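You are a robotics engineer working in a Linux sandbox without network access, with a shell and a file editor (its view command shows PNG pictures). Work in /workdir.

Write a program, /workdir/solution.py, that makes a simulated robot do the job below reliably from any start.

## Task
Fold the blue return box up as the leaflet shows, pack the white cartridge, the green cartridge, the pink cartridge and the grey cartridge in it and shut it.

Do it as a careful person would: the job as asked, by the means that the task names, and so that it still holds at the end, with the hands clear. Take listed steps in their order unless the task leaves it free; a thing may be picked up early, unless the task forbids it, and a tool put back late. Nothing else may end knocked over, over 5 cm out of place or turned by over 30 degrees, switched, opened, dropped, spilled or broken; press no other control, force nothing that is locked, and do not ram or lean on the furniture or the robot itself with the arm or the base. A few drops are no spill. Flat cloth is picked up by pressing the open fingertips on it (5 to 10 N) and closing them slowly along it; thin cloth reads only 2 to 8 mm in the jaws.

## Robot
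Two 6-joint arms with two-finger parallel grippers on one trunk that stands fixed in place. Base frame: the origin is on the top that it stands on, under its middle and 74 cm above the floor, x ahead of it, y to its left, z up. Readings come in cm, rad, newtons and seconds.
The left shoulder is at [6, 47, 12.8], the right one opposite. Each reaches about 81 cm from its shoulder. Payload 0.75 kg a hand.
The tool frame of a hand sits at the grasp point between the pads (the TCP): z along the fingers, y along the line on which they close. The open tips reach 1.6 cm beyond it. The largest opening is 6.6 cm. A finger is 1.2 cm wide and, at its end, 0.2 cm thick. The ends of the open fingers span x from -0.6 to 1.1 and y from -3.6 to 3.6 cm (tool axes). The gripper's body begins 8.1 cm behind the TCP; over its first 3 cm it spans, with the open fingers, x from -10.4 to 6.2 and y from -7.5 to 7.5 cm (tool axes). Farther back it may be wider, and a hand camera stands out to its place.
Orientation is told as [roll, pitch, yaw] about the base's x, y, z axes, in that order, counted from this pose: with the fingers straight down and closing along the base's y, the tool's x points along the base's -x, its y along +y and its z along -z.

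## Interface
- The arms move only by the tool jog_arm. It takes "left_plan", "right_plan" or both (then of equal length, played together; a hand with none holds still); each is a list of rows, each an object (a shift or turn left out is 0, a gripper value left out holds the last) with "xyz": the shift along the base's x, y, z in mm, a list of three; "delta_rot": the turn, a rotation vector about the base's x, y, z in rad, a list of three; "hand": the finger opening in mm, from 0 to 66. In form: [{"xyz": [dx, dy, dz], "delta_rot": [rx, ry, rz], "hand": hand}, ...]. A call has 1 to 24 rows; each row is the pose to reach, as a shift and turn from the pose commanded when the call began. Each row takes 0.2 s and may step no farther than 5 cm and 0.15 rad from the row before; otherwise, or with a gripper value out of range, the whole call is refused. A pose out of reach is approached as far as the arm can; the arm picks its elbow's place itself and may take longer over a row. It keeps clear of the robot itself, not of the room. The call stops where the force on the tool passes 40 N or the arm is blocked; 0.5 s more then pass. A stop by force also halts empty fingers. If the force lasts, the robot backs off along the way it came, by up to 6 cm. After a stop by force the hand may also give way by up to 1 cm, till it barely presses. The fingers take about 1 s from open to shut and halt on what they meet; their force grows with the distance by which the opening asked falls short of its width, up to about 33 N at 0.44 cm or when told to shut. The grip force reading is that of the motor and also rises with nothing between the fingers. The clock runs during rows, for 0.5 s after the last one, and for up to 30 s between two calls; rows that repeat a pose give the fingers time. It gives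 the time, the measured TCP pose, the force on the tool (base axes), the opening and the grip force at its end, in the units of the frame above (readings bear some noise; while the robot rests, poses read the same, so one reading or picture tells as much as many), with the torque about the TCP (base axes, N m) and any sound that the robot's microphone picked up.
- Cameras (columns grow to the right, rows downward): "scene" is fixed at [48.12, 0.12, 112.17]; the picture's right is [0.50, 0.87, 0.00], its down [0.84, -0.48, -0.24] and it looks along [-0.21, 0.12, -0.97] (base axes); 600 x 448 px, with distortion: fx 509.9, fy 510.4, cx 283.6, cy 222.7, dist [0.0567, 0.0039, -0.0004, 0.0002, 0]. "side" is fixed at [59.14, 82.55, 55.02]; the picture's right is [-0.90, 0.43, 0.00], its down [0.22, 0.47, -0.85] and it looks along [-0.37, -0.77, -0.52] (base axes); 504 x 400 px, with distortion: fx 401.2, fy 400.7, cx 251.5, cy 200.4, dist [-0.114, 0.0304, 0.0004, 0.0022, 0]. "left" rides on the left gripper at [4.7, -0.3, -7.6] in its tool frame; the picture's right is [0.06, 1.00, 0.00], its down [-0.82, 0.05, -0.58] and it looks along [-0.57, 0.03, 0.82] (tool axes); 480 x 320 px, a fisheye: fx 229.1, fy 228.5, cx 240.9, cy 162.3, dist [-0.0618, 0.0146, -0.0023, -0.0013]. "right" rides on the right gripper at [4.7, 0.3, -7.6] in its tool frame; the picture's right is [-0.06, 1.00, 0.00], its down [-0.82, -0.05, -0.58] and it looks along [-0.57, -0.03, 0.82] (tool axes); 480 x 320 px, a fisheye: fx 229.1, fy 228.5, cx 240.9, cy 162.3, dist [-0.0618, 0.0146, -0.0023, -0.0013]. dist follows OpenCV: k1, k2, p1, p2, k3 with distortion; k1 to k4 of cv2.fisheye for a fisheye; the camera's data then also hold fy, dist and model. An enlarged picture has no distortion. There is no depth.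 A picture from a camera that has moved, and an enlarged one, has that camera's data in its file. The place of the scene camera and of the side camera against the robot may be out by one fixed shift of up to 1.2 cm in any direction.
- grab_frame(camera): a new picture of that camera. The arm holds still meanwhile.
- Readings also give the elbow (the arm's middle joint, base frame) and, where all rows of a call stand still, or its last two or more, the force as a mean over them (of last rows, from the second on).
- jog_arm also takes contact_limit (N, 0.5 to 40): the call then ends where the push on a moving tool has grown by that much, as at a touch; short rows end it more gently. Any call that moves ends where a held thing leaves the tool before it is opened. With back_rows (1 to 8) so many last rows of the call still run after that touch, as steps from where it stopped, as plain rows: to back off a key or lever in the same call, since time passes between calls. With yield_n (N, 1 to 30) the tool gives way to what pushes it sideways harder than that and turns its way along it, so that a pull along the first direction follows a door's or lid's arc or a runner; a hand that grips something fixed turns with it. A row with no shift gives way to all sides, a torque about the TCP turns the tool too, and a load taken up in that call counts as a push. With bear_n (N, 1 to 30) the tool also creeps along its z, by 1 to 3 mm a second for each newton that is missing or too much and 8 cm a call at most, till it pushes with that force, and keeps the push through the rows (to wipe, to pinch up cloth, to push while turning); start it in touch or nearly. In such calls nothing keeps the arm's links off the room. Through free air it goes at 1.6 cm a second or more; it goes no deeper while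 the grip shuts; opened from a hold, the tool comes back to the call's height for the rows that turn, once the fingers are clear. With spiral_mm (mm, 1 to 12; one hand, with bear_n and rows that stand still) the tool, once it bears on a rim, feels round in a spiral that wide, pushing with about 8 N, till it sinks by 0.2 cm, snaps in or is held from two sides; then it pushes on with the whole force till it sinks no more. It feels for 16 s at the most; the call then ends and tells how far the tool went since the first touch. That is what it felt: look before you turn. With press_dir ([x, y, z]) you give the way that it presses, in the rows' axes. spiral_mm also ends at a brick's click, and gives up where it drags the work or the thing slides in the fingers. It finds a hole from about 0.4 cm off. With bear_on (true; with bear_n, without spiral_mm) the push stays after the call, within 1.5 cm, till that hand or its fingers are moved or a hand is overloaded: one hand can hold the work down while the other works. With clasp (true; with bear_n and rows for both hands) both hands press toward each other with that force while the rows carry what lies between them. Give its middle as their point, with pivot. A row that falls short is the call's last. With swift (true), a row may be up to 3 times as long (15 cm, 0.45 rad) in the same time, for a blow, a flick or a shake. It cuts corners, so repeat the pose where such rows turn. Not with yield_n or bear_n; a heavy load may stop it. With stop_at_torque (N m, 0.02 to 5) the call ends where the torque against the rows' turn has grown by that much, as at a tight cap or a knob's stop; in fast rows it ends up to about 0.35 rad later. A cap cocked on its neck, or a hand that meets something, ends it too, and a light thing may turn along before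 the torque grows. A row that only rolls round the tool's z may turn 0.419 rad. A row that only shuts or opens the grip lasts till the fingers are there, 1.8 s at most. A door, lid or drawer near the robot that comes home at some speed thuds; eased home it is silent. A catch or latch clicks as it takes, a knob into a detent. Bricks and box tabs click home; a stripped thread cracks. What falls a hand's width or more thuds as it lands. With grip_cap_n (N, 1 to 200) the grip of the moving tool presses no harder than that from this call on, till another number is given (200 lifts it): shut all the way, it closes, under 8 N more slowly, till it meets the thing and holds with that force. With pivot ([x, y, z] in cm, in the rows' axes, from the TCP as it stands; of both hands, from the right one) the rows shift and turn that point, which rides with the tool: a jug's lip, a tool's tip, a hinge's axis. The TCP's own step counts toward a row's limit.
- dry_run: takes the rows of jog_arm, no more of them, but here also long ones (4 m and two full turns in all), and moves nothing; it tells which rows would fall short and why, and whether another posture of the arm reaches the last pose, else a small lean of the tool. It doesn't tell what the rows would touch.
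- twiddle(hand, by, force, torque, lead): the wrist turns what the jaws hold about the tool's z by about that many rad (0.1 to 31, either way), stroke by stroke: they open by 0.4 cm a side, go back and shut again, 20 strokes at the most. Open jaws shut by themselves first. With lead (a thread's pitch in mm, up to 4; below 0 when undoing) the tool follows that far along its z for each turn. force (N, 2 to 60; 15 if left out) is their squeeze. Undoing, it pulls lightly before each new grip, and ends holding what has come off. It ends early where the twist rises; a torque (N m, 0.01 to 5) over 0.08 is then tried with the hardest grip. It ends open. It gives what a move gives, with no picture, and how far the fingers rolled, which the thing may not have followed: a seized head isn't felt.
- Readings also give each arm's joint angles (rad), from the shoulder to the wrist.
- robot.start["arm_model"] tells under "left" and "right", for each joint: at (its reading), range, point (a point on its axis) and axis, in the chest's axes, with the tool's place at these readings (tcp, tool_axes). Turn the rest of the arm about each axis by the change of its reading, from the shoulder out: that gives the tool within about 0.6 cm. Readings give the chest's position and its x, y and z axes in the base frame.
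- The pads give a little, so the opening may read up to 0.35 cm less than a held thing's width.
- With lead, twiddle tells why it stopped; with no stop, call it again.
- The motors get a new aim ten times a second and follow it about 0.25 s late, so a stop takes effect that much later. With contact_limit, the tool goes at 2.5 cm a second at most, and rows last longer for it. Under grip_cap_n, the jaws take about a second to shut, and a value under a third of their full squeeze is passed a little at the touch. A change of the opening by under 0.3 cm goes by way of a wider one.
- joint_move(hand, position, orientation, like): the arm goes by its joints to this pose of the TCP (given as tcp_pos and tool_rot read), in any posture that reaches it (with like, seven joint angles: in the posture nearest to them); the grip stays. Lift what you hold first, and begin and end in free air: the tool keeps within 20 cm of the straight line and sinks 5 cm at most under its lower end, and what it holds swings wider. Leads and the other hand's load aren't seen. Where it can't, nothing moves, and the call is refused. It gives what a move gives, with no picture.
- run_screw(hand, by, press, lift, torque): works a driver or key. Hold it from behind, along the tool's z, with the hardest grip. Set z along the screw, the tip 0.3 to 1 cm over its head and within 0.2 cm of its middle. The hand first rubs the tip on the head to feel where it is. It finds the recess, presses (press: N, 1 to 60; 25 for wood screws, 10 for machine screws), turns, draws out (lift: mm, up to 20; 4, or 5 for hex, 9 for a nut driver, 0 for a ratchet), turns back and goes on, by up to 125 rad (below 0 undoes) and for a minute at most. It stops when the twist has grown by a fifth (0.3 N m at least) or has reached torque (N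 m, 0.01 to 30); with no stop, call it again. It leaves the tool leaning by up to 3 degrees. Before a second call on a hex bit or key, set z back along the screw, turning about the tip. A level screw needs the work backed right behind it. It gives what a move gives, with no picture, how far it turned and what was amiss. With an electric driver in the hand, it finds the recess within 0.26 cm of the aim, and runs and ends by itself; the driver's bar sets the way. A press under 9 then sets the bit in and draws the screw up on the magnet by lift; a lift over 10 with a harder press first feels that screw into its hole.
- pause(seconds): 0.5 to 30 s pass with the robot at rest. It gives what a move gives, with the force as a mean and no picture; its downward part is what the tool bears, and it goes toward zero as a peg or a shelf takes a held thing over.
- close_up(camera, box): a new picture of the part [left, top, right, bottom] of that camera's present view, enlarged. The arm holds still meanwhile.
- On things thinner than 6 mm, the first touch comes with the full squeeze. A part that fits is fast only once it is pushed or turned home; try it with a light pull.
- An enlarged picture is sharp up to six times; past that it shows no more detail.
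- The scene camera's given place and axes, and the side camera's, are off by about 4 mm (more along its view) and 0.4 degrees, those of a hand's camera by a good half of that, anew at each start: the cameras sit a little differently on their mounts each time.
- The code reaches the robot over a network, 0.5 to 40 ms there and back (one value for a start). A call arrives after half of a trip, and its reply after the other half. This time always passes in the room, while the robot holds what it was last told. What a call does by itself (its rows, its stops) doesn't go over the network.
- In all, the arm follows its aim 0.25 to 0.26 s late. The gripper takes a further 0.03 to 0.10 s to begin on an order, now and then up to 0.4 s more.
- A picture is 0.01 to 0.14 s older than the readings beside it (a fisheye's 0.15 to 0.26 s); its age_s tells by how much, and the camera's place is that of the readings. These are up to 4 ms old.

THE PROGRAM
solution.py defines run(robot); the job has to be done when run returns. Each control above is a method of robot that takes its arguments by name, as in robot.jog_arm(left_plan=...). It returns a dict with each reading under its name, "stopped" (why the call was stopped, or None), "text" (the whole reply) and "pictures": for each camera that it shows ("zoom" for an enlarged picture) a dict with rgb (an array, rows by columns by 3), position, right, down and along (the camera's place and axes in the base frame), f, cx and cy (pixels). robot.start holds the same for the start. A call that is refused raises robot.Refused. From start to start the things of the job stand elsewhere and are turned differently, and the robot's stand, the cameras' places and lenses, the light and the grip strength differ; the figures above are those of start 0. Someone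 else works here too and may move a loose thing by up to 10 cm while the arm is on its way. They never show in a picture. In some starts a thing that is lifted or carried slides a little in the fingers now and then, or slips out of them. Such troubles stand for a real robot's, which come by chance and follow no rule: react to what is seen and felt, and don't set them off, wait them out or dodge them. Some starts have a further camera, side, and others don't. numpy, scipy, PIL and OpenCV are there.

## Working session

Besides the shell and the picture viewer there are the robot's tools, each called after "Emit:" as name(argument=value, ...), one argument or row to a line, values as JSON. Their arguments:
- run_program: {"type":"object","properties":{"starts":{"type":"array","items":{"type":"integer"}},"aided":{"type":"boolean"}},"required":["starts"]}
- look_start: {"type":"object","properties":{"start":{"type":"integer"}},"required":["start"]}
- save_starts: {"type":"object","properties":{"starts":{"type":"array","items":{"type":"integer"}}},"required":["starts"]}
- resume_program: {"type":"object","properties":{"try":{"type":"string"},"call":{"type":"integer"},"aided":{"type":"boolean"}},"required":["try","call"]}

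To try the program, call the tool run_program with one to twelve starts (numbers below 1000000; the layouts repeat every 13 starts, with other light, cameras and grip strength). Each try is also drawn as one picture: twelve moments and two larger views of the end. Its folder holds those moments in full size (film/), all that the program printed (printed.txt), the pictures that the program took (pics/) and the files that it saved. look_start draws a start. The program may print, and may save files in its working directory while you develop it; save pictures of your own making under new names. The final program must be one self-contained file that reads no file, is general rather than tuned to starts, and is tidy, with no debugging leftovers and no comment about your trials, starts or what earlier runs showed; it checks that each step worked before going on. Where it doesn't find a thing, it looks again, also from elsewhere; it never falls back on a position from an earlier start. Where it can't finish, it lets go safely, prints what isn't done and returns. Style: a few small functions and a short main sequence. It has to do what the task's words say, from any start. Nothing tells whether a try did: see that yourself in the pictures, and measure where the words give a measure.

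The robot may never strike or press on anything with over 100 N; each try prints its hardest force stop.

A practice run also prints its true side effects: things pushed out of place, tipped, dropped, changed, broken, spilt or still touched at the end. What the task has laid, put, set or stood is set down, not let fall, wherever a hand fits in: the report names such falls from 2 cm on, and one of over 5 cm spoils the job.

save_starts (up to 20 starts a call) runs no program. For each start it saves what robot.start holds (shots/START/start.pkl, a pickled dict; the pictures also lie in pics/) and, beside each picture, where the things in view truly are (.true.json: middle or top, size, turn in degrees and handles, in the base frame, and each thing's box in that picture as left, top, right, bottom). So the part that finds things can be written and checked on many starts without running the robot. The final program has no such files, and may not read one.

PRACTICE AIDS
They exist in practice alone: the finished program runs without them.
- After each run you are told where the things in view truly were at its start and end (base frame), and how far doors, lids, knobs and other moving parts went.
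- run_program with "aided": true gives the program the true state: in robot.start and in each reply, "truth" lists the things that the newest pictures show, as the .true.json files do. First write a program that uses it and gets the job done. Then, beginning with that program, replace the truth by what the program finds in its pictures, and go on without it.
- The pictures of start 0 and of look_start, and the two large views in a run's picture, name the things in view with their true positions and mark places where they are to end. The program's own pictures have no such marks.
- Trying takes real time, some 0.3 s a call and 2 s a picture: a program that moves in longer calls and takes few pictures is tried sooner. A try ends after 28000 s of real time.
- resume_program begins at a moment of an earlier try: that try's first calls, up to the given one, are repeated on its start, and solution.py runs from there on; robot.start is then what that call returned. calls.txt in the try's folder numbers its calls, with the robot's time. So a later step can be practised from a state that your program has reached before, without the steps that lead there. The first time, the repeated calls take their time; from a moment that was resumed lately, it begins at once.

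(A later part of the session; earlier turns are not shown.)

View /workdir/view/a.png

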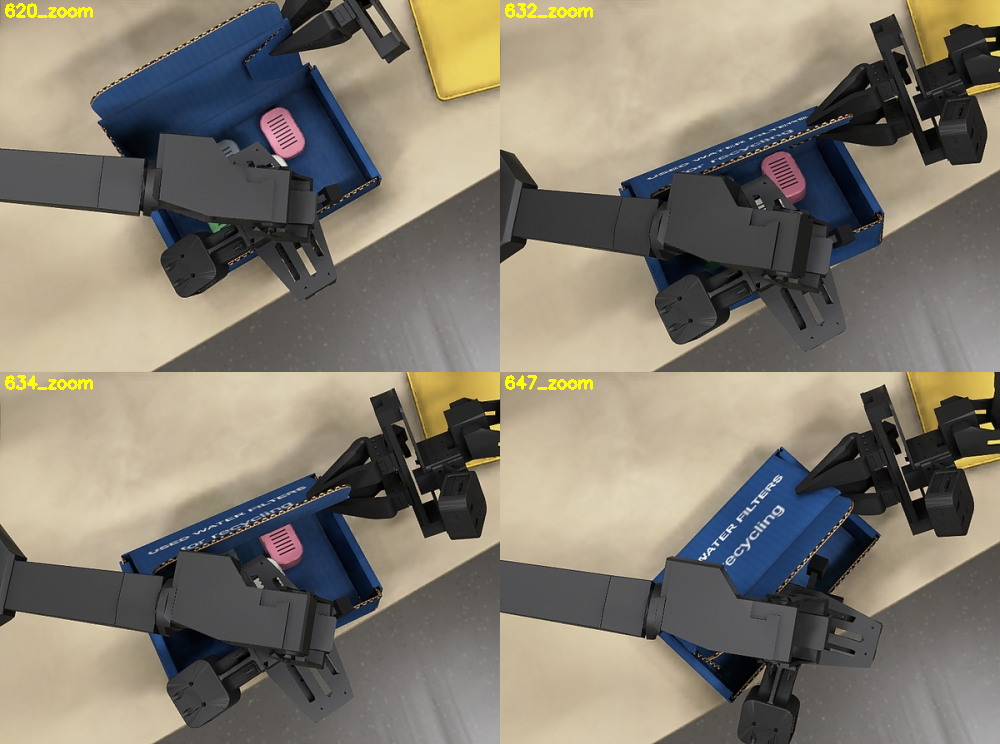

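```bash
cd /workdir; ls; ls dev; wc -l dev/*.py
```

```text
__pycache__
dev
pics
runs
shots
solution.py
start0
view
dbg.py
e1.py
e10.py
e11.py
e12.py
e13.py
e14.py
e15.py
e16.py
e17.py
e18.py
e19.py
e2.py
e20.py
e21.py
e22.py
e23.py
e24.py
e25.py
e26.py
e27.py
e28.py
e29.py
e3.py
e30.py
e31.py
e32.py
e33.py
e34.py
e35.py
e36.py
e37.py
e38.py
e39.py
e4.py
e40.py
e41.py
e42.py
e43.py
e44.py
e5.py
e6.py
e7.py
e8.py
e9.py
id1.py
id2.py
id3.py
ik.py
job.py
k1.py
k2.py
k3.py
k4.py
k5.py
kin.py
lib.py
m.py
mk.sh
model.py
old
rect.py
s2.py
s3.py
s4.py
steps.py
t1.py
t2.py
top.py
util.py
z.sh
    96 dev/dbg.py
    28 dev/e1.py
    22 dev/e10.py
    26 dev/e11.py
    15 dev/e12.py
    10 dev/e13.py
    29 dev/e14.py
    19 dev/e15.py
    20 dev/e16.py
    28 dev/e17.py
    24 dev/e18.py
    26 dev/e19.py
    24 dev/e2.py
     8 dev/e20.py
    20 dev/e21.py
    14 dev/e22.py
    12 dev/e23.py
    16 dev/e24.py
    51 dev/e25.py
    21 dev/e26.py
    10 dev/e27.py
    14 dev/e28.py
    14 dev/e29.py
    32 dev/e3.py
    13 dev/e30.py
    12 dev/e31.py
    62 dev/e32.py
    22 dev/e33.py
    12 dev/e34.py
    16 dev/e35.py
    13 dev/e36.py
    17 dev/e37.py
    11 dev/e38.py
    12 dev/e39.py
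    12 dev/e4.py
    16 dev/e40.py
    15 dev/e41.py
    18 dev/e42.py
     9 dev/e43.py
    16 dev/e44.py
    15 dev/e5.py
    26 dev/e6.py
    25 dev/e7.py
    14 dev/e8.py
    25 dev/e9.py
    26 dev/id1.py
    22 dev/id2.py
    26 dev/id3.py
    40 dev/ik.py
    62 dev/job.py
    16 dev/k1.py
    17 dev/k2.py
     7 dev/k3.py
     8 dev/k4.py
     6 dev/k5.py
    24 dev/kin.py
   191 dev/lib.py
    13 dev/m.py
   111 dev/model.py
    28 dev/rect.py
    35 dev/s2.py
    20 dev/s3.py
    25 dev/s4.py
    87 dev/steps.py
    25 dev/t1.py
    22 dev/t2.py
    18 dev/top.py
    45 dev/util.py
  1834 total
```

```bash
cd /workdir; cat dev/mk.sh; cat dev/lib.py; cat dev/job.py
```

```text
#!/bin/bash
# [R=run:call] mk.sh a b ...
cd /workdir/dev; cat lib.py $(for a in "$@"; do echo $a.py; done) > ../solution.py
if grep -q "def begin" ../solution.py; then python3 - <<'P' >> ../solution.py
import os,glob,pickle
r=os.environ.get('R')
if r:
    run,call=r.split(':'); d=glob.glob(f'/workdir/runs/{run}_*')[0]; S=pickle.load(open(d+'/state.pkl','rb')); k=max(k for k in S if k<=int(call))
    print('RESUME =',pickle.dumps((int(call),S[k])))
else: print('RESUME = None')
P
fi
python3 -m py_compile ../solution.py
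import re

import cv2
import numpy as np
from scipy.optimize import least_squares
from scipy.spatial.transform import Rotation

X, Y, Z = np.eye(3)
SIDES = ("left", "right")
SHOULDER = {"left": np.array([6, 47, 12.8]), "right": np.array([6, -47, 12.8])}
UPPER_ARM, FOREARM, WRIST = 30.6, 30.0, 20.0
TIP = 1.6
OPEN = 6.6


def unit(v):
    return np.asarray(v, float) / np.linalg.norm(v)


def rot(v):
    return Rotation.from_rotvec(v).as_matrix()


def rotvec(R):
    return Rotation.from_matrix(R).as_rotvec()


def frame(z, y):
    """Tool axes with the fingers along z, closing as nearly along y as they can."""
    z = unit(z)
    y = unit(y - z * (z @ y))
    return np.column_stack([np.cross(y, z), y, z])


def heavy_joints(side, p, R):
    """Angles of waist, shoulder and elbow at a tool pose, and the tool's twist for a turn of each."""
    d = p - WRIST * R[:, 2] - SHOULDER[side]
    out = unit([d[0], d[1], 0])
    far = min(np.linalg.norm(d), UPPER_ARM + FOREARM - .01)
    lift = np.arctan2(d[2], d @ out) + np.arccos((UPPER_ARM**2 + far**2 - FOREARM**2) / (2 * UPPER_ARM * far))
    bend = np.arccos((UPPER_ARM**2 + FOREARM**2 - far**2) / (2 * UPPER_ARM * FOREARM))
    elbow = SHOULDER[side] + UPPER_ARM * (np.cos(lift) * out + np.sin(lift) * Z)
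    axis = np.cross(out, Z)
    twists = [np.r_[np.cross(a, p - c), a] for a, c in ((Z, SHOULDER[side]), (axis, SHOULDER[side]), (axis, elbow))]
    return np.array([np.arctan2(d[1], d[0]), lift, bend]), np.array(twists).T


def posture(side, p, R, raised):
    """Joint angles at a tool pose, with the wrist bent up (raised) or down."""
    (waist, lift, bend), _ = heavy_joints(side, p, R)
    out = np.array([np.cos(waist), np.sin(waist), 0])
    along = -np.cos(lift + bend) * out - np.sin(lift + bend) * Z
    across = np.cross(Z, out)
    below = np.cross(across, along)
    way = -1 if raised else 1
    pitch = way * np.arccos(R[:, 2] @ along)
    swivel = np.arctan2(way * R[:, 2] @ across, way * R[:, 2] @ below)
    x = rot(along * swivel) @ rot(across * pitch) @ below
    roll = np.arctan2(np.cross(x, R[:, 0]) @ R[:, 2], x @ R[:, 0])
    s = 1 if side == "right" else -1
    return [s * waist, np.pi / 2 - lift - .1974, 0, np.pi - bend + .1974, s * swivel, pitch, s * roll]


class Arm:
    """One arm's aim, with an allowance for the sag and the friction of its soft joints."""

    def __init__(self, side, reading):
        self.side = side
        self.read(reading)
        self.aim = self.sent = self.pose
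        self.sag, self.drag, self.adrift = np.zeros(6), np.zeros(3), False

    def read(self, reading):
        rpy = reading[self.side + "_tool_rot"]
        self.pose = np.array(reading[self.side + "_tcp_pos"]), Rotation.from_euler("xyz", rpy).as_matrix() @ np.diag([-1., 1, -1])
        self.force = np.array(reading[self.side + "_ft_force"])
        self.gap = reading[self.side + "_finger_gap"]

    def friction(self, pose):
        reach = np.linalg.norm((pose[0] - 10 * pose[1][:, 2] - SHOULDER[self.side])[:2])
        return heavy_joints(self.side, *pose)[1] @ (self.drag * [.0035, .00033 * reach, .007])

    def command(self, p, R):
        """The pose to ask for so that the tool gets from its last aim to this one."""
        turn = heavy_joints(self.side, p, R)[0] - heavy_joints(self.side, *self.aim)[0]
        self.drag = np.clip(self.drag + turn / .002, -1, 1)
        self.aim = p, R
        extra = self.sag + self.friction(self.aim)
        return p + extra[:3], rot(extra[3:]) @ R

    def guess(self):
        """After the robot has changed its command by itself: takes the present pose as the aim."""
        self.aim = self.pose
        self.sent, self.adrift = self.command(*self.pose), True

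    def learn(self):
        """In free air: takes the present pose as the aim and keeps what it lags behind the command."""
        if self.adrift:
            self.guess()
        self.aim, self.adrift = self.pose, False
        p, R = self.pose
        self.sag = np.r_[self.sent[0] - p, rotvec(self.sent[1] @ R.T)] - self.friction(self.pose)

    def rows(self, path):
        """Rows for jog_arm that lead through the poses."""
        rows, (p0, R0) = [], self.sent
        for pose in path:
            p, R = self.command(*pose)
            d, w = p - self.sent[0], rotvec(R @ self.sent[1].T)
            share = min(1, 4.9 / (np.linalg.norm(d) + 1e-9), .148 / (np.linalg.norm(w) + 1e-9))
            self.sent = p, R = self.sent[0] + share * d, rot(share * w) @ self.sent[1]
            rows.append({"xyz": (10 * (p - p0)).tolist(), "delta_rot": rotvec(R @ R0.T).tolist()})
        return rows


def line(a, b, step=3., turn=.1, rows=1):
    """Poses from a (left out) to b."""
    w = rotvec(b[1] @ a[1].T)
    n = int(np.ceil(max(rows, np.linalg.norm(b[0] - a[0]) / step, np.linalg.norm(w) / turn)))
    return [(a[0] + (b[0] - a[0]) * k / n, rot(w * k / n) @ a[1]) for k in range(1, n + 1)]


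class Bot:
    def __init__(self, robot):
        self.robot = robot
        self.arms = {side: Arm(side, robot.start) for side in SIDES}
        self.last = robot.start

    def call(self, name, **args):
        reply = getattr(self.robot, name)(**args)
        if "left_tcp_pos" in reply:
            self.last = reply
            for arm in self.arms.values():
                arm.read(reply)
        return reply

    def play(self, paths, gaps=None, **options):
        """Runs the hands through lists of poses; returns why it was stopped, if it was."""
        done, count = 0, max(map(len, paths.values()))
        while done < count:
            part = range(done, min(done + 24, count))
            plans = {side + "_plan": self.arms[side].rows([path[min(k, len(path) - 1)] for k in part]) for side, path in paths.items()}
            for side, gap in (gaps or {}).items():
                for row, k in zip(plans[side + "_plan"], part):
                    row["hand"] = 10. * np.broadcast_to(gap, count)[k]
            reply = self.call("jog_arm", **plans, **options)
            stopped, short = reply["stopped"], "out of reach" in reply["text"]
            for arm in map(self.arms.get, paths):
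                if stopped:
                    arm.sent, arm.aim, arm.adrift = arm.pose, arm.pose, False
                elif short or "bear_n" in options:
                    arm.guess()
            if stopped and "held thing left" in stopped:
                done += int(re.search(r"row (\d+)", stopped)[1])
            elif stopped or short:
                return stopped or "out of reach"
            else:
                done = part.stop

    def glide(self, poses, gaps=None, step=3., **options):
        """Straight lines through each hand's poses, the hands keeping pace."""
        paths = {side: [self.arms[side].aim] for side in poses}
        for goals in zip(*poses.values()):
            rows = max(len(line(path[-1], goal, step)) for path, goal in zip(paths.values(), goals))
            for path, goal in zip(paths.values(), goals):
                path += line(path[-1], goal, step, rows=rows)
        return self.play({side: path[1:] for side, path in paths.items()}, gaps, **options)

    def move(self, side, poses, gap=None, step=3., **options):
        return self.glide({side: poses}, None if gap is None else {side: gap}, step, **options)

    def swing(self, side, pose, raised=False):
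        """By the joints, through free air."""
        arm, (p, R) = self.arms[side], pose
        rpy = Rotation.from_matrix(R @ np.diag([-1., 1, -1])).as_euler("xyz")
        before = heavy_joints(side, *arm.aim)[0]
        self.call("joint_move", hand=side, position=p.tolist(), orientation=rpy.tolist(), like=posture(side, p, R, raised))
        arm.sent, arm.drag, arm.adrift = pose, np.sign(heavy_joints(side, p, R)[0] - before), False
        arm.learn()

    def settle(self, side, within=.12):
        """In free air: makes up for what the tool still lacks of its aim."""
        arm = self.arms[side]
        goal = arm.aim
        for _ in range(4):
            arm.learn()
            if np.linalg.norm(goal[0] - arm.pose[0]) < within or "out of reach" in self.last["text"]:
                break
            self.play({side: [goal] * 2})
        else:
            arm.learn()


def aimed(along, mount):
    """Tool axes with the fingers along the first direction and the bulky side of the gripper toward the second."""
    z = unit(along)
    x = -unit(mount - z * (z @ mount))
    return np.column_stack([x, np.cross(z, x), z])


def slope(toward, degrees):
    """The direction that dips by so many degrees below a level one."""
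    return np.cos(np.radians(degrees)) * toward - np.sin(np.radians(degrees)) * Z


def tip_at(point, R, gap=0., finger=-Z):
    """The tool pose that puts one fingertip (the one on the given side; by default the lower) on a point."""
    side = np.sign(np.round(R[:, 1] @ finger, 1))
    return point - R @ [.25, side * gap / 2, TIP], R


def shifted(pose, by):
    return pose[0] + by, pose[1]


def touch(bot, poses, depth):
    """Lowers the hands to about their poses until each rests on something, and presses on by depth."""
    bot.glide({side: [shifted(pose, 1. * Z)] for side, pose in poses.items()}, step=.8)
    arms = {side: bot.arms[side] for side in poses}
    lag = {side: arm.pose[0][2] - arm.aim[0][2] for side, arm in arms.items()}
    held = dict.fromkeys(poses, 0.)
    for _ in range(9):
        free = [side for side in poses if held[side] < .22]
        if not free:
            break
        bot.glide({side: [shifted(arms[side].aim, -.3 * Z)] for side in free})
        held.update({side: arms[side].pose[0][2] - arms[side].aim[0][2] - lag[side] for side in free})
    light = [side for side in poses if held[side] < depth - .05]
    if light:
        bot.glide({side: [shifted(arms[side].aim, (held[side] - depth) * Z)] for side in light})


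class Box:
    """Where the box lies: u runs along its length, v toward its lid."""

    def __init__(self, x, y, yaw, z=0.):
        self.R, self.origin, self.yaw = rot(Z * yaw), np.array([x, y, z], float), yaw
        self.U, self.V = self.R[:, 0], self.R[:, 1]

    def __call__(self, u, v, z):
        return self.origin + self.R @ [u, v, z]


def seen_by_hand(bot, side, box, flat):
    """The box in the readings of one arm, from its camera's picture of the panels that lie flat."""
    pic, tcp = bot.call("grab_frame", camera=side)["pictures"][side], bot.arms[side].pose[0]

    def world(x):
        Q = rot(x[3:]).T
        return Q @ box.R, Q @ (box.origin - tcp - x[:3]) + tcp
    x, count = fit_outline([pic], world, np.zeros(6), *outline_points(flat, .3), (30, 20, 10, 5, 3), np.array([.5, .5, .3, .1, .1, .1]))
    print("  look", side, x[:3], np.degrees(x[3:]), count)
    return Box(*(box.origin - x[:3])[:2], box.yaw, box.origin[2] - x[2])
```

```bash
cd /workdir/dev; for f in steps s2 s3 s4 dbg; do echo "#### $f"; cat $f.py; done
```

```text
#### steps


HOME = Box(27, -16, np.pi / 2)
L, Rt = SIDES


DOWN = [0, 0, -1]


def press(bot, poses, force, **options):
    """Takes the hands to their poses, just over something, and lets them down on it."""
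    bot.glide({side: [pose] for side, pose in poses.items()})
    bot.play({side: [pose] * 7 for side, pose in poses.items()}, bear_n=force, press_dir=DOWN, **options)


def square_up(bot, box):
    """Both hands press on the ends of the blank and slide it to its working place; the right one stays on it."""
    at = {L: (15, 0), Rt: (-21, 0)}
    axes = {L: aimed(slope(-Y, 72), X), Rt: aimed(slope(Y, 80), -Y + .3 * X)}
    over = lambda place, z: {side: tip_at(place(*at[side], z), axes[side]) for side in SIDES}
    for side, pose in over(box, 14).items():
        bot.swing(side, pose)
    bot.glide({side: [pose] for side, pose in over(box, 3).items()}, {L: 0, Rt: 0})
    for side in SIDES:
        bot.settle(side, .2)
    press(bot, over(box, 1), 4)
    start = {side: bot.arms[side].aim for side in SIDES}
    paths = {side: [] for side in SIDES}
    for share in np.linspace(0, 1, 21)[1:]:
        place = Box(*(box.origin + share**.7 * (HOME.origin - box.origin))[:2], box.yaw + share * (HOME.yaw - box.yaw))
        for side in SIDES:
            paths[side].append(shifted(start[side], place(*at[side], 0) - box(*at[side], 0)))
    bot.play(paths, bear_n=4, press_dir=DOWN)
    bot.play({Rt: [bot.arms[Rt].aim] * 3}, bear_n=6, press_dir=DOWN, bear_on=True)
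    bot.move(L, [shifted(bot.arms[L].aim, 3 * Z), shifted(bot.arms[L].aim, 12 * Z + 5 * Y)], gap=OPEN)


def pry(bot, side, edge, inward, R):
    """Bends a flat flap up: a fingertip on the table is pushed against its edge and raised."""
    arm = bot.arms[side]
    press(bot, {side: tip_at(edge - .8 * inward + .9 * Z, R, OPEN)}, 2)
    bot.move(side, [shifted(arm.aim, 1.2 * inward)], step=.3)
    bot.play({side: [arm.aim] * 6}, {side: np.linspace(5.5, .3, 6)})
    bot.move(side, [shifted(arm.aim, 1.5 * inward + 2.2 * Z)], step=.4)


def on_ear(box, end, wall, angle, bend, skew):
    """The tool pose that holds an ear: its wall folded by angle, the ear by bend, the fingers askew on it."""
    t, bend, skew = np.radians([angle, bend, skew])
    out = np.cos(t) * wall * box.V + np.sin(t) * Z
    ear = np.cos(bend) * end * box.U + np.sin(bend) * (np.cos(t) * Z - np.sin(t) * wall * box.V)
    return box(end * 10.47, wall * 6.65, .15) + 4.1 * out + 2.8 * ear, aimed(-np.cos(skew) * ear - np.sin(skew) * out, out)


def ear_grip(box, wall, angle):
    """The left hand's pose on the way of a wall; the ear's bend keeps the gripper off the table."""
    return on_ear(box, 1, wall, angle, np.interp(angle, [0, 45, 90, 175], [42, 42, 5, -36]), np.interp(angle, [30, 80], [-14 if wall < 0 else -3, 21]))


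def backed(pose, by):
    return shifted(pose, -by * pose[1][:, 2])


def grip(bot, side, gap=0):
    bot.play({side: [bot.arms[side].aim] * 6}, {side: gap})
    return bot.arms[side].gap


def push_ears(bot, side, box, end):
    """Sweeps both ears of one end inward, past square, with the shut fingers."""
    R = aimed(slope(-end * box.U, 38), Z)
    for wall in (-1, 1):
        way = [(19, 10.5, 4), (14.3, 10.3, 3.3), (14, 6, 3.3), (12, 4, 3.5), (9.5, 4, 3.5), (7.5, 5, 3.5), (9, 3.5, 4), (19, 2, 5)]
        bot.move(side, [tip_at(box(end * u, wall * v, z), R) for u, v, z in way], gap=0, step=1.5)


def wall_pose(box, end, u, z, dip, gap):
    """The pose for working on an end wall, by the place of the outer fingertip."""
    R = aimed(slope(-end * box.U, dip), -box.V)
    return tip_at(box(end * u, -.5, z), R, gap, end * box.U - Z)


def follow(bot, side, keys, pose, rows=4):
    """Runs through poses given by key values, the last of which is the opening."""
    keys = np.array(keys, float)
    values = np.concatenate([np.linspace(a, b, rows + 1)[1:] for a, b in zip(keys, keys[1:])])
    return bot.play({side: [pose(*value) for value in values]}, {side: values[:, -1]})
#### s2
def crease_ears(b, side, box, end):
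    V = box.V; arm = b.arms[side]
    for wall, R in ((-1, aimed(-Z, -V)), (1, aimed(slope(V, 55), -V))):
        T = lambda u, v, z=3.3: tip_at(box(end * u, wall * v, z), R)
        b.move(side, [T(15.5, 1.5, 12), T(15.5, 1.5, 8)], gap=0); b.settle(side)
        b.move(side, [T(15.5, 1.5), T(10.5, 2.4), T(8.3, 3.3), T(7, 4.4), T(6.7, 5.)], step=1); peek(b, side, "ear", box)
        b.move(side, [T(6.7, 3.5), T(6.7, 2.5, 9), T(6.7, 2.5, 12)], step=1.5); walls(b)
def raise_end(b, side, end):
    box = hand_box(b, side); U, V = end * box.U, box.V; arm = b.arms[side]
    R = aimed(slope(-U, 33), -V); W = lambda *a: wall_pose(box, end, *a)
    b.swing(side, tip_at(box(end * 25, 0, 12), R, OPEN))
    b.move(side, [tip_at(box(end * 25, 0, 3), R, OPEN)], gap=OPEN); b.settle(side)
    box = hand_box(b, side, ["inner-", "outer-"] if end < 0 else None)
    pry(b, side, box(end * 24.05, 0, 0), -U, R); peek(b, side, "pried", box)
    b.move(side, [shifted(arm.aim, 6 * U + .5 * Z)], step=1)
    box = hand_box(b, side)
    b.move(side, [W(26, 3, 36, 6.6)], gap=6.6); b.move(side, [W(25.5, 1.1, 36, 6.6)]); b.settle(side)
    arc = lambda a: (10.8 + 8.2 * np.cos(np.radians(a)), .15 + 8.2 * np.sin(np.radians(a)), 36, 6.6)
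    follow(b, side, [(25.5, 1.1, 36, 6.6), (22, .9, 36, 6.6), arc(5), arc(30), arc(55), arc(75), arc(92)], W); walls(b)
    follow(b, side, [arc(92), arc(65), (20, 4, 36, 6.6), (24, 5, 36, 6.6)], W); walls(b)
def roll_end(b, side, end):
    box = hand_box(b, side); arm = b.arms[side]
    W = lambda *a: wall_pose(box, end, *a)
    def look(tag):
        r = b.call("grab_frame", camera="scene")
        angles(b, r, f"{tag} A{where(b, side, box, -end * box.U)} F{arm.force} g{arm.gap}")
    b.move(side, [W(26, 3.6, 35, 1)], gap=1); b.settle(side)
    follow(b, side, [(26, 3.6, 35, 1), (20, 3.7, 35, 1.2), (17.9, 3.8, 35, 4.3), (14, 3.9, 35, 5.5), (11.5, 3.7, 35, 5.5)], W); look("35")
    last = (11.5, 3.7, 35, 5.5)
    for k in ((11.4, 3.7, 55, 4.6), (11.9, 4.5, 75, 4.2), (12., 4.3, 85, 3.9), (12, 3.5, 90, 3.6), (11.8, 2.5, 90, 3), (11.5, 2, 90, 2.3), (11.2, 2, 90, 1.4)):
        follow(b, side, [last, k], W, 4); last = k; look(str(k))
        if arm.pose[0][2] - arm.aim[0][2] > 1.3: break
    else:
        grip(b, side); look("shut")
    walls(b)
#### s3
def leaning(point, along):
    """The pose for a cartridge with its length along this direction; the gripper leans toward that end."""
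    return np.array(point, float), aimed(slope(-along, 72), along)
def pack(b, name, u, v):
    arm = b.arms[L]; box = hand_box(b, L)
    t = b.truth[name + " cartridge"]; c = np.array(t["centre"]); a = np.radians(t["yaw"]); along = np.array([np.cos(a), np.sin(a), 0])
    along *= np.sign(along @ (c - SHOULDER[L] + 15 * X))
    G = leaning(c + .6 * along + .9 * Z, along)
    b.move(L, [shifted(G, 12 * Z), shifted(G, 4 * Z)], gap=5.4); b.settle(L)
    b.move(L, [G], step=1); print(name, grip(b, L))
    P = leaning(box(u, v - .6, 2.3), -box.V)
    b.move(L, [shifted(G, 3 * Z), shifted(G, 10 * Z), shifted(P, 10 * Z), shifted(P, 3 * Z)]); b.settle(L)
    b.move(L, [shifted(P, .3 * Z)], step=1); b.play({L: [arm.aim] * 5}, bear_n=2, press_dir=DOWN)
    grip(b, L, 4.3); b.move(L, [shifted(arm.aim, 11 * Z)], step=2)
def press_home(b, side, end):
    box = hand_box(b, side); arm = b.arms[side]
    R = aimed(-Z, end * box.U); T = lambda z: tip_at(box(end * 10.4, -1, z), R, finger=Z)
    b.move(side, [T(10)], gap=3); b.settle(side); b.move(side, [T(7.6)])
    b.play({side: [arm.aim] * 10}, bear_n=8, press_dir=DOWN)
    b.move(side, [shifted(arm.aim, 6 * Z)]); walls(b)
#### s4
def lid_axes(box, angle):
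    """The lid's hinge, the direction up the lid and that out of its inner face, at an angle from upright."""
    t = np.radians(angle)
    return box(0, 7.3, 6.5), np.cos(t) * Z - np.sin(t) * box.V, -np.sin(t) * Z - np.cos(t) * box.V
def lid_pose(box, end, angle, u, s, n, turn, gap):
    """The pose with the lid's edge between the jaws, by the place of the fingertip in front of it."""
    hinge, S, N = lid_axes(box, angle); t = np.radians(turn)
    R = aimed(-np.cos(t) * end * box.U - np.sin(t) * N - .27 * S, S)
    return tip_at(hinge + end * u * box.U + s * S + n * N, R, gap, N)
def tuck_pose(box, angle, fold, radius):
    hinge, S, N = lid_axes(box, angle); t = np.radians(fold)
    return tip_at(hinge + 6 * box.U + 13 * S + radius * (np.cos(t) * S + np.sin(t) * N) + .6 * (np.sin(t) * S - np.cos(t) * N), aimed(slope(box.U, 65) + .2 * box.V, -box.V))
WING = [(12.9, 6.2, -2.8, 0, 6), (12.9, 6.2, -1, 0, 6), (12.8, 6.2, 2.3, 12, 6), (12.4, 6.2, 3.7, 30, 6), (11.3, 6.4, 4.4, 45, 6), (9.9, 7, 4.5, 32, 6), (8.2, 8, 3.7, 10, 6), (7.3, 9, 3., 0, 4.8)]
def hold_front(b, side, end, force):
    box = hand_box(b, side); arm = b.arms[side]
    G = box(0, -7, 4), aimed(-Z, end * box.U)
    b.swing(side, backed(G, 11))
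    b.move(side, [backed(G, 5)], gap=4); b.settle(side)
    b.move(side, [G], step=1); print(grip(b, side))
def fold_wing(b, side, end):
    box = hand_box(b, side); P = lambda *k: lid_pose(box, end, -6, *k)
    b.swing(side, shifted(P(17.5, 6.2, -3, 0, 6), 2 * Z), True); b.move(side, [P(17, 6.2, -2.8, 0, 6), P(*WING[0])], gap=6); b.settle(side)
    for a, c in zip(WING, WING[1:] + [(7.3, 9.3, .6, 0, 1.1)]):
        follow(b, side, [a, c], P, 4); walls(b)
    print(grip(b, side)); walls(b); shot(b, box, cam="scene")
#### dbg
import pickle
np.set_printoptions(precision=2, suppress=True, linewidth=200)
rv = rot
_call = Bot.call
def dbg_call(s, name, **kw):
    r = _call(s, name, **kw); s.n = getattr(s, "n", 0) + 1
    dbg_note(s, r)
    if r.get("stopped"): print("STOP", s.n, r["stopped"])
    for l in r.get("text", "").split("\n"):
        if name in ("jog_arm", "joint_move", "pause") and l.strip() and not re.match(r"t:|left_|right_|chest|(left|right) joints allow|stopped", l): print("  !", s.n, l[:200])
    return r
def dbg_note(s, r):
    if not hasattr(s, "truth"): s.truth = {}
    for t in r.get("truth") or []: s.truth[t["name"].replace("blue return box ", "").replace("blue return ", "")] = t
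Bot.call = dbg_call
def show(b, h, tag=""):
    a = b.arms[h]
    print(getattr(b, "n", 0), tag, h, "p", a.pose[0], "err", a.pose[0] - a.aim[0], "F", a.force, "gap", a.gap, "t", round(b.last["t"]))
def tipped(tip, R, off=(0, 0, 1.6)):
    return np.array(tip, float) - R @ np.array(off, float), R
def boxframe(b):
    t = b.truth["box"]; c = np.array(t["centre"]); c[2] = 0; a = np.radians(t["yaw"])
    U = np.array([np.cos(a), np.sin(a), 0]); V = np.cross(Z, U)
    return (lambda u, v, z: c + u * U + v * V + z * Z), U, V
SHORT = {"front wall": "F", "back wall": "B", "left outer wall": "o-", "left wall top": "t-", "left inner wall": "i-", "right outer wall": "o+", "right wall top": "t+", "right inner wall": "i+",
         "left front ear": "fe-", "right front ear": "fe+", "left back ear": "be-", "right back ear": "be+"}
def angles(b, r, tag=""):
    s = {SHORT.get(t["name"][16:], t["name"][16:]): t["now"] for t in r.get("truth", []) if "now" in t}
    print(getattr(b, "n", 0), tag, " ".join(f"{k}={v:.0f}" for k, v in s.items() if abs(v) > .7), [(t["centre"], t["yaw"], t["tilt"]) for t in r.get("truth", []) if t["name"] == "blue return box"])
def zoom(b, cam, P, half):
    if not hasattr(b, "cams"): b.cams = dict(b.robot.start.get("pictures") or {})
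    if cam not in b.cams or cam in SIDES: b.cams.update(b.call("grab_frame", camera=cam)["pictures"])
    p = b.cams[cam]
    d = np.array(P) - p["position"]; z = d @ p["along"]
    u, v = p["f"] * (d @ p["right"]) / z + p["cx"], p["f"] * (d @ p["down"]) / z + p["cy"]
    k = p["f"] * half / z
    H, W = p["rgb"].shape[:2]; k = min(k, W / 2 - 1, H / 1.5 - 1); u = np.clip(u, k, W - k); v = np.clip(v, k * .75, H - k * .75)
    return b.call("close_up", camera=cam, box=[int(u - k), int(v - k * .75), int(u + k), int(v + k * .75)])
STATES = {}
KEEP = {}
def snap(s):
    STATES[s.n] = {"arms": {h: (a.aim, a.sent, a.sag.copy(), a.drag.copy(), a.adrift) for h, a in s.arms.items()}, "keep": {k: (("Box", *v.origin[:2], v.yaw, v.origin[2]) if isinstance(v, Box) else v) for k, v in KEEP.items()}}
    pickle.dump(STATES, open("state.pkl", "wb"))
def wrap(name):
    f = getattr(Bot, name)
    def g(s, *a, **k):
        r = f(s, *a, **k); snap(s); return r
    setattr(Bot, name, g)
def begin(robot):
    b = Bot(robot); dbg_note(b, robot.start); b.n = 0
    for name in ("play", "swing", "settle"): wrap(name)
    if RESUME:
        b.n, st = pickle.loads(RESUME)
        for h, a in b.arms.items(): a.aim, a.sent, a.sag, a.drag, a.adrift = st["arms"][h]
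        KEEP.update({k: Box(*v[1:]) if isinstance(v, tuple) and isinstance(v[0], str) and v[0] == "Box" else v for k, v in st["keep"].items()})
    return b
_play = Bot.play
VERBOSE = [False]
def dbg_play(s, paths, gaps=None, **kw):
    r = _play(s, paths, gaps, **kw)
    if VERBOSE[0]:
        for h in paths:
            a = s.arms[h]; print("   ", s.n, h[0], "err", a.pose[0] - paths[h][-1][0], np.degrees(rotvec(a.pose[1] @ paths[h][-1][1].T)).round(1), "sag", a.sag[:3].round(1), "F", a.force.round())
    return r
Bot.play = dbg_play
def true_box(b):
    angles(b, b.call("grab_frame", camera="scene")); t = b.truth["box"]
    return Box(*t["centre"][:2], np.radians(t["yaw"]))
def where(b, h, box, finger=-Z):
    p, R = b.arms[h].pose
    return ((p + R @ [.25, np.sign(np.round(R[:, 1] @ finger, 1)) * b.arms[h].gap / 2, 1.6] - box.origin) @ box.R).round(2)
def peek(b, h, tag="", box=None):
    angles(b, b.call("grab_frame", camera=h), tag + ("" if box is None else f" {where(b, h, box)} F{b.arms[h].force}"))
def hand_box(b, side, measure=None):
    t = true_box(b)
    if measure is not None: KEEP["off" + side] = seen_by_hand(b, side, t, measure).origin - t.origin
    o = t.origin + KEEP.get("off" + side, np.zeros(3))
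    return Box(o[0], o[1], t.yaw, o[2])
def shot(b, box, tag="", half=26, cam="side"):
    angles(b, zoom(b, cam, box(0, 0, 5), half), tag)
def walls(b):
    """wall and lid angles from the places of their children"""
    b.truth = {}; r = b.call("grab_frame", camera="scene"); T = dict(b.truth)
    if "side" in b.robot.start["pictures"] or True:
        try: b.call("grab_frame", camera="side")
        except Exception: pass
    T.update(b.truth); b.truth = T; t = T["box"]; box = Box(*t["centre"][:2], np.radians(t["yaw"])); out = []
    for n, a in T.items():
        if "centre" in a and "now" in a:
            q = (np.array(a["centre"]) - box.origin) @ box.R; k = SHORT.get(n, n)
            if "ear" in n or "wing" in n or n in ("front wall", "back wall", "lid"):
                w = -1 if "front" in n else 1
                out.append(f"{k}={a['now']:.0f}@{np.degrees(np.arctan2(q[2] - .15, w * q[1] - 6.65)):.0f}")
            elif abs(a["now"]) > 1: out.append(f"{k}={a['now']:.0f}")
    print(b.n, "WALLS", " ".join(out), t["centre"], t["yaw"], t["tilt"])
    return box
```

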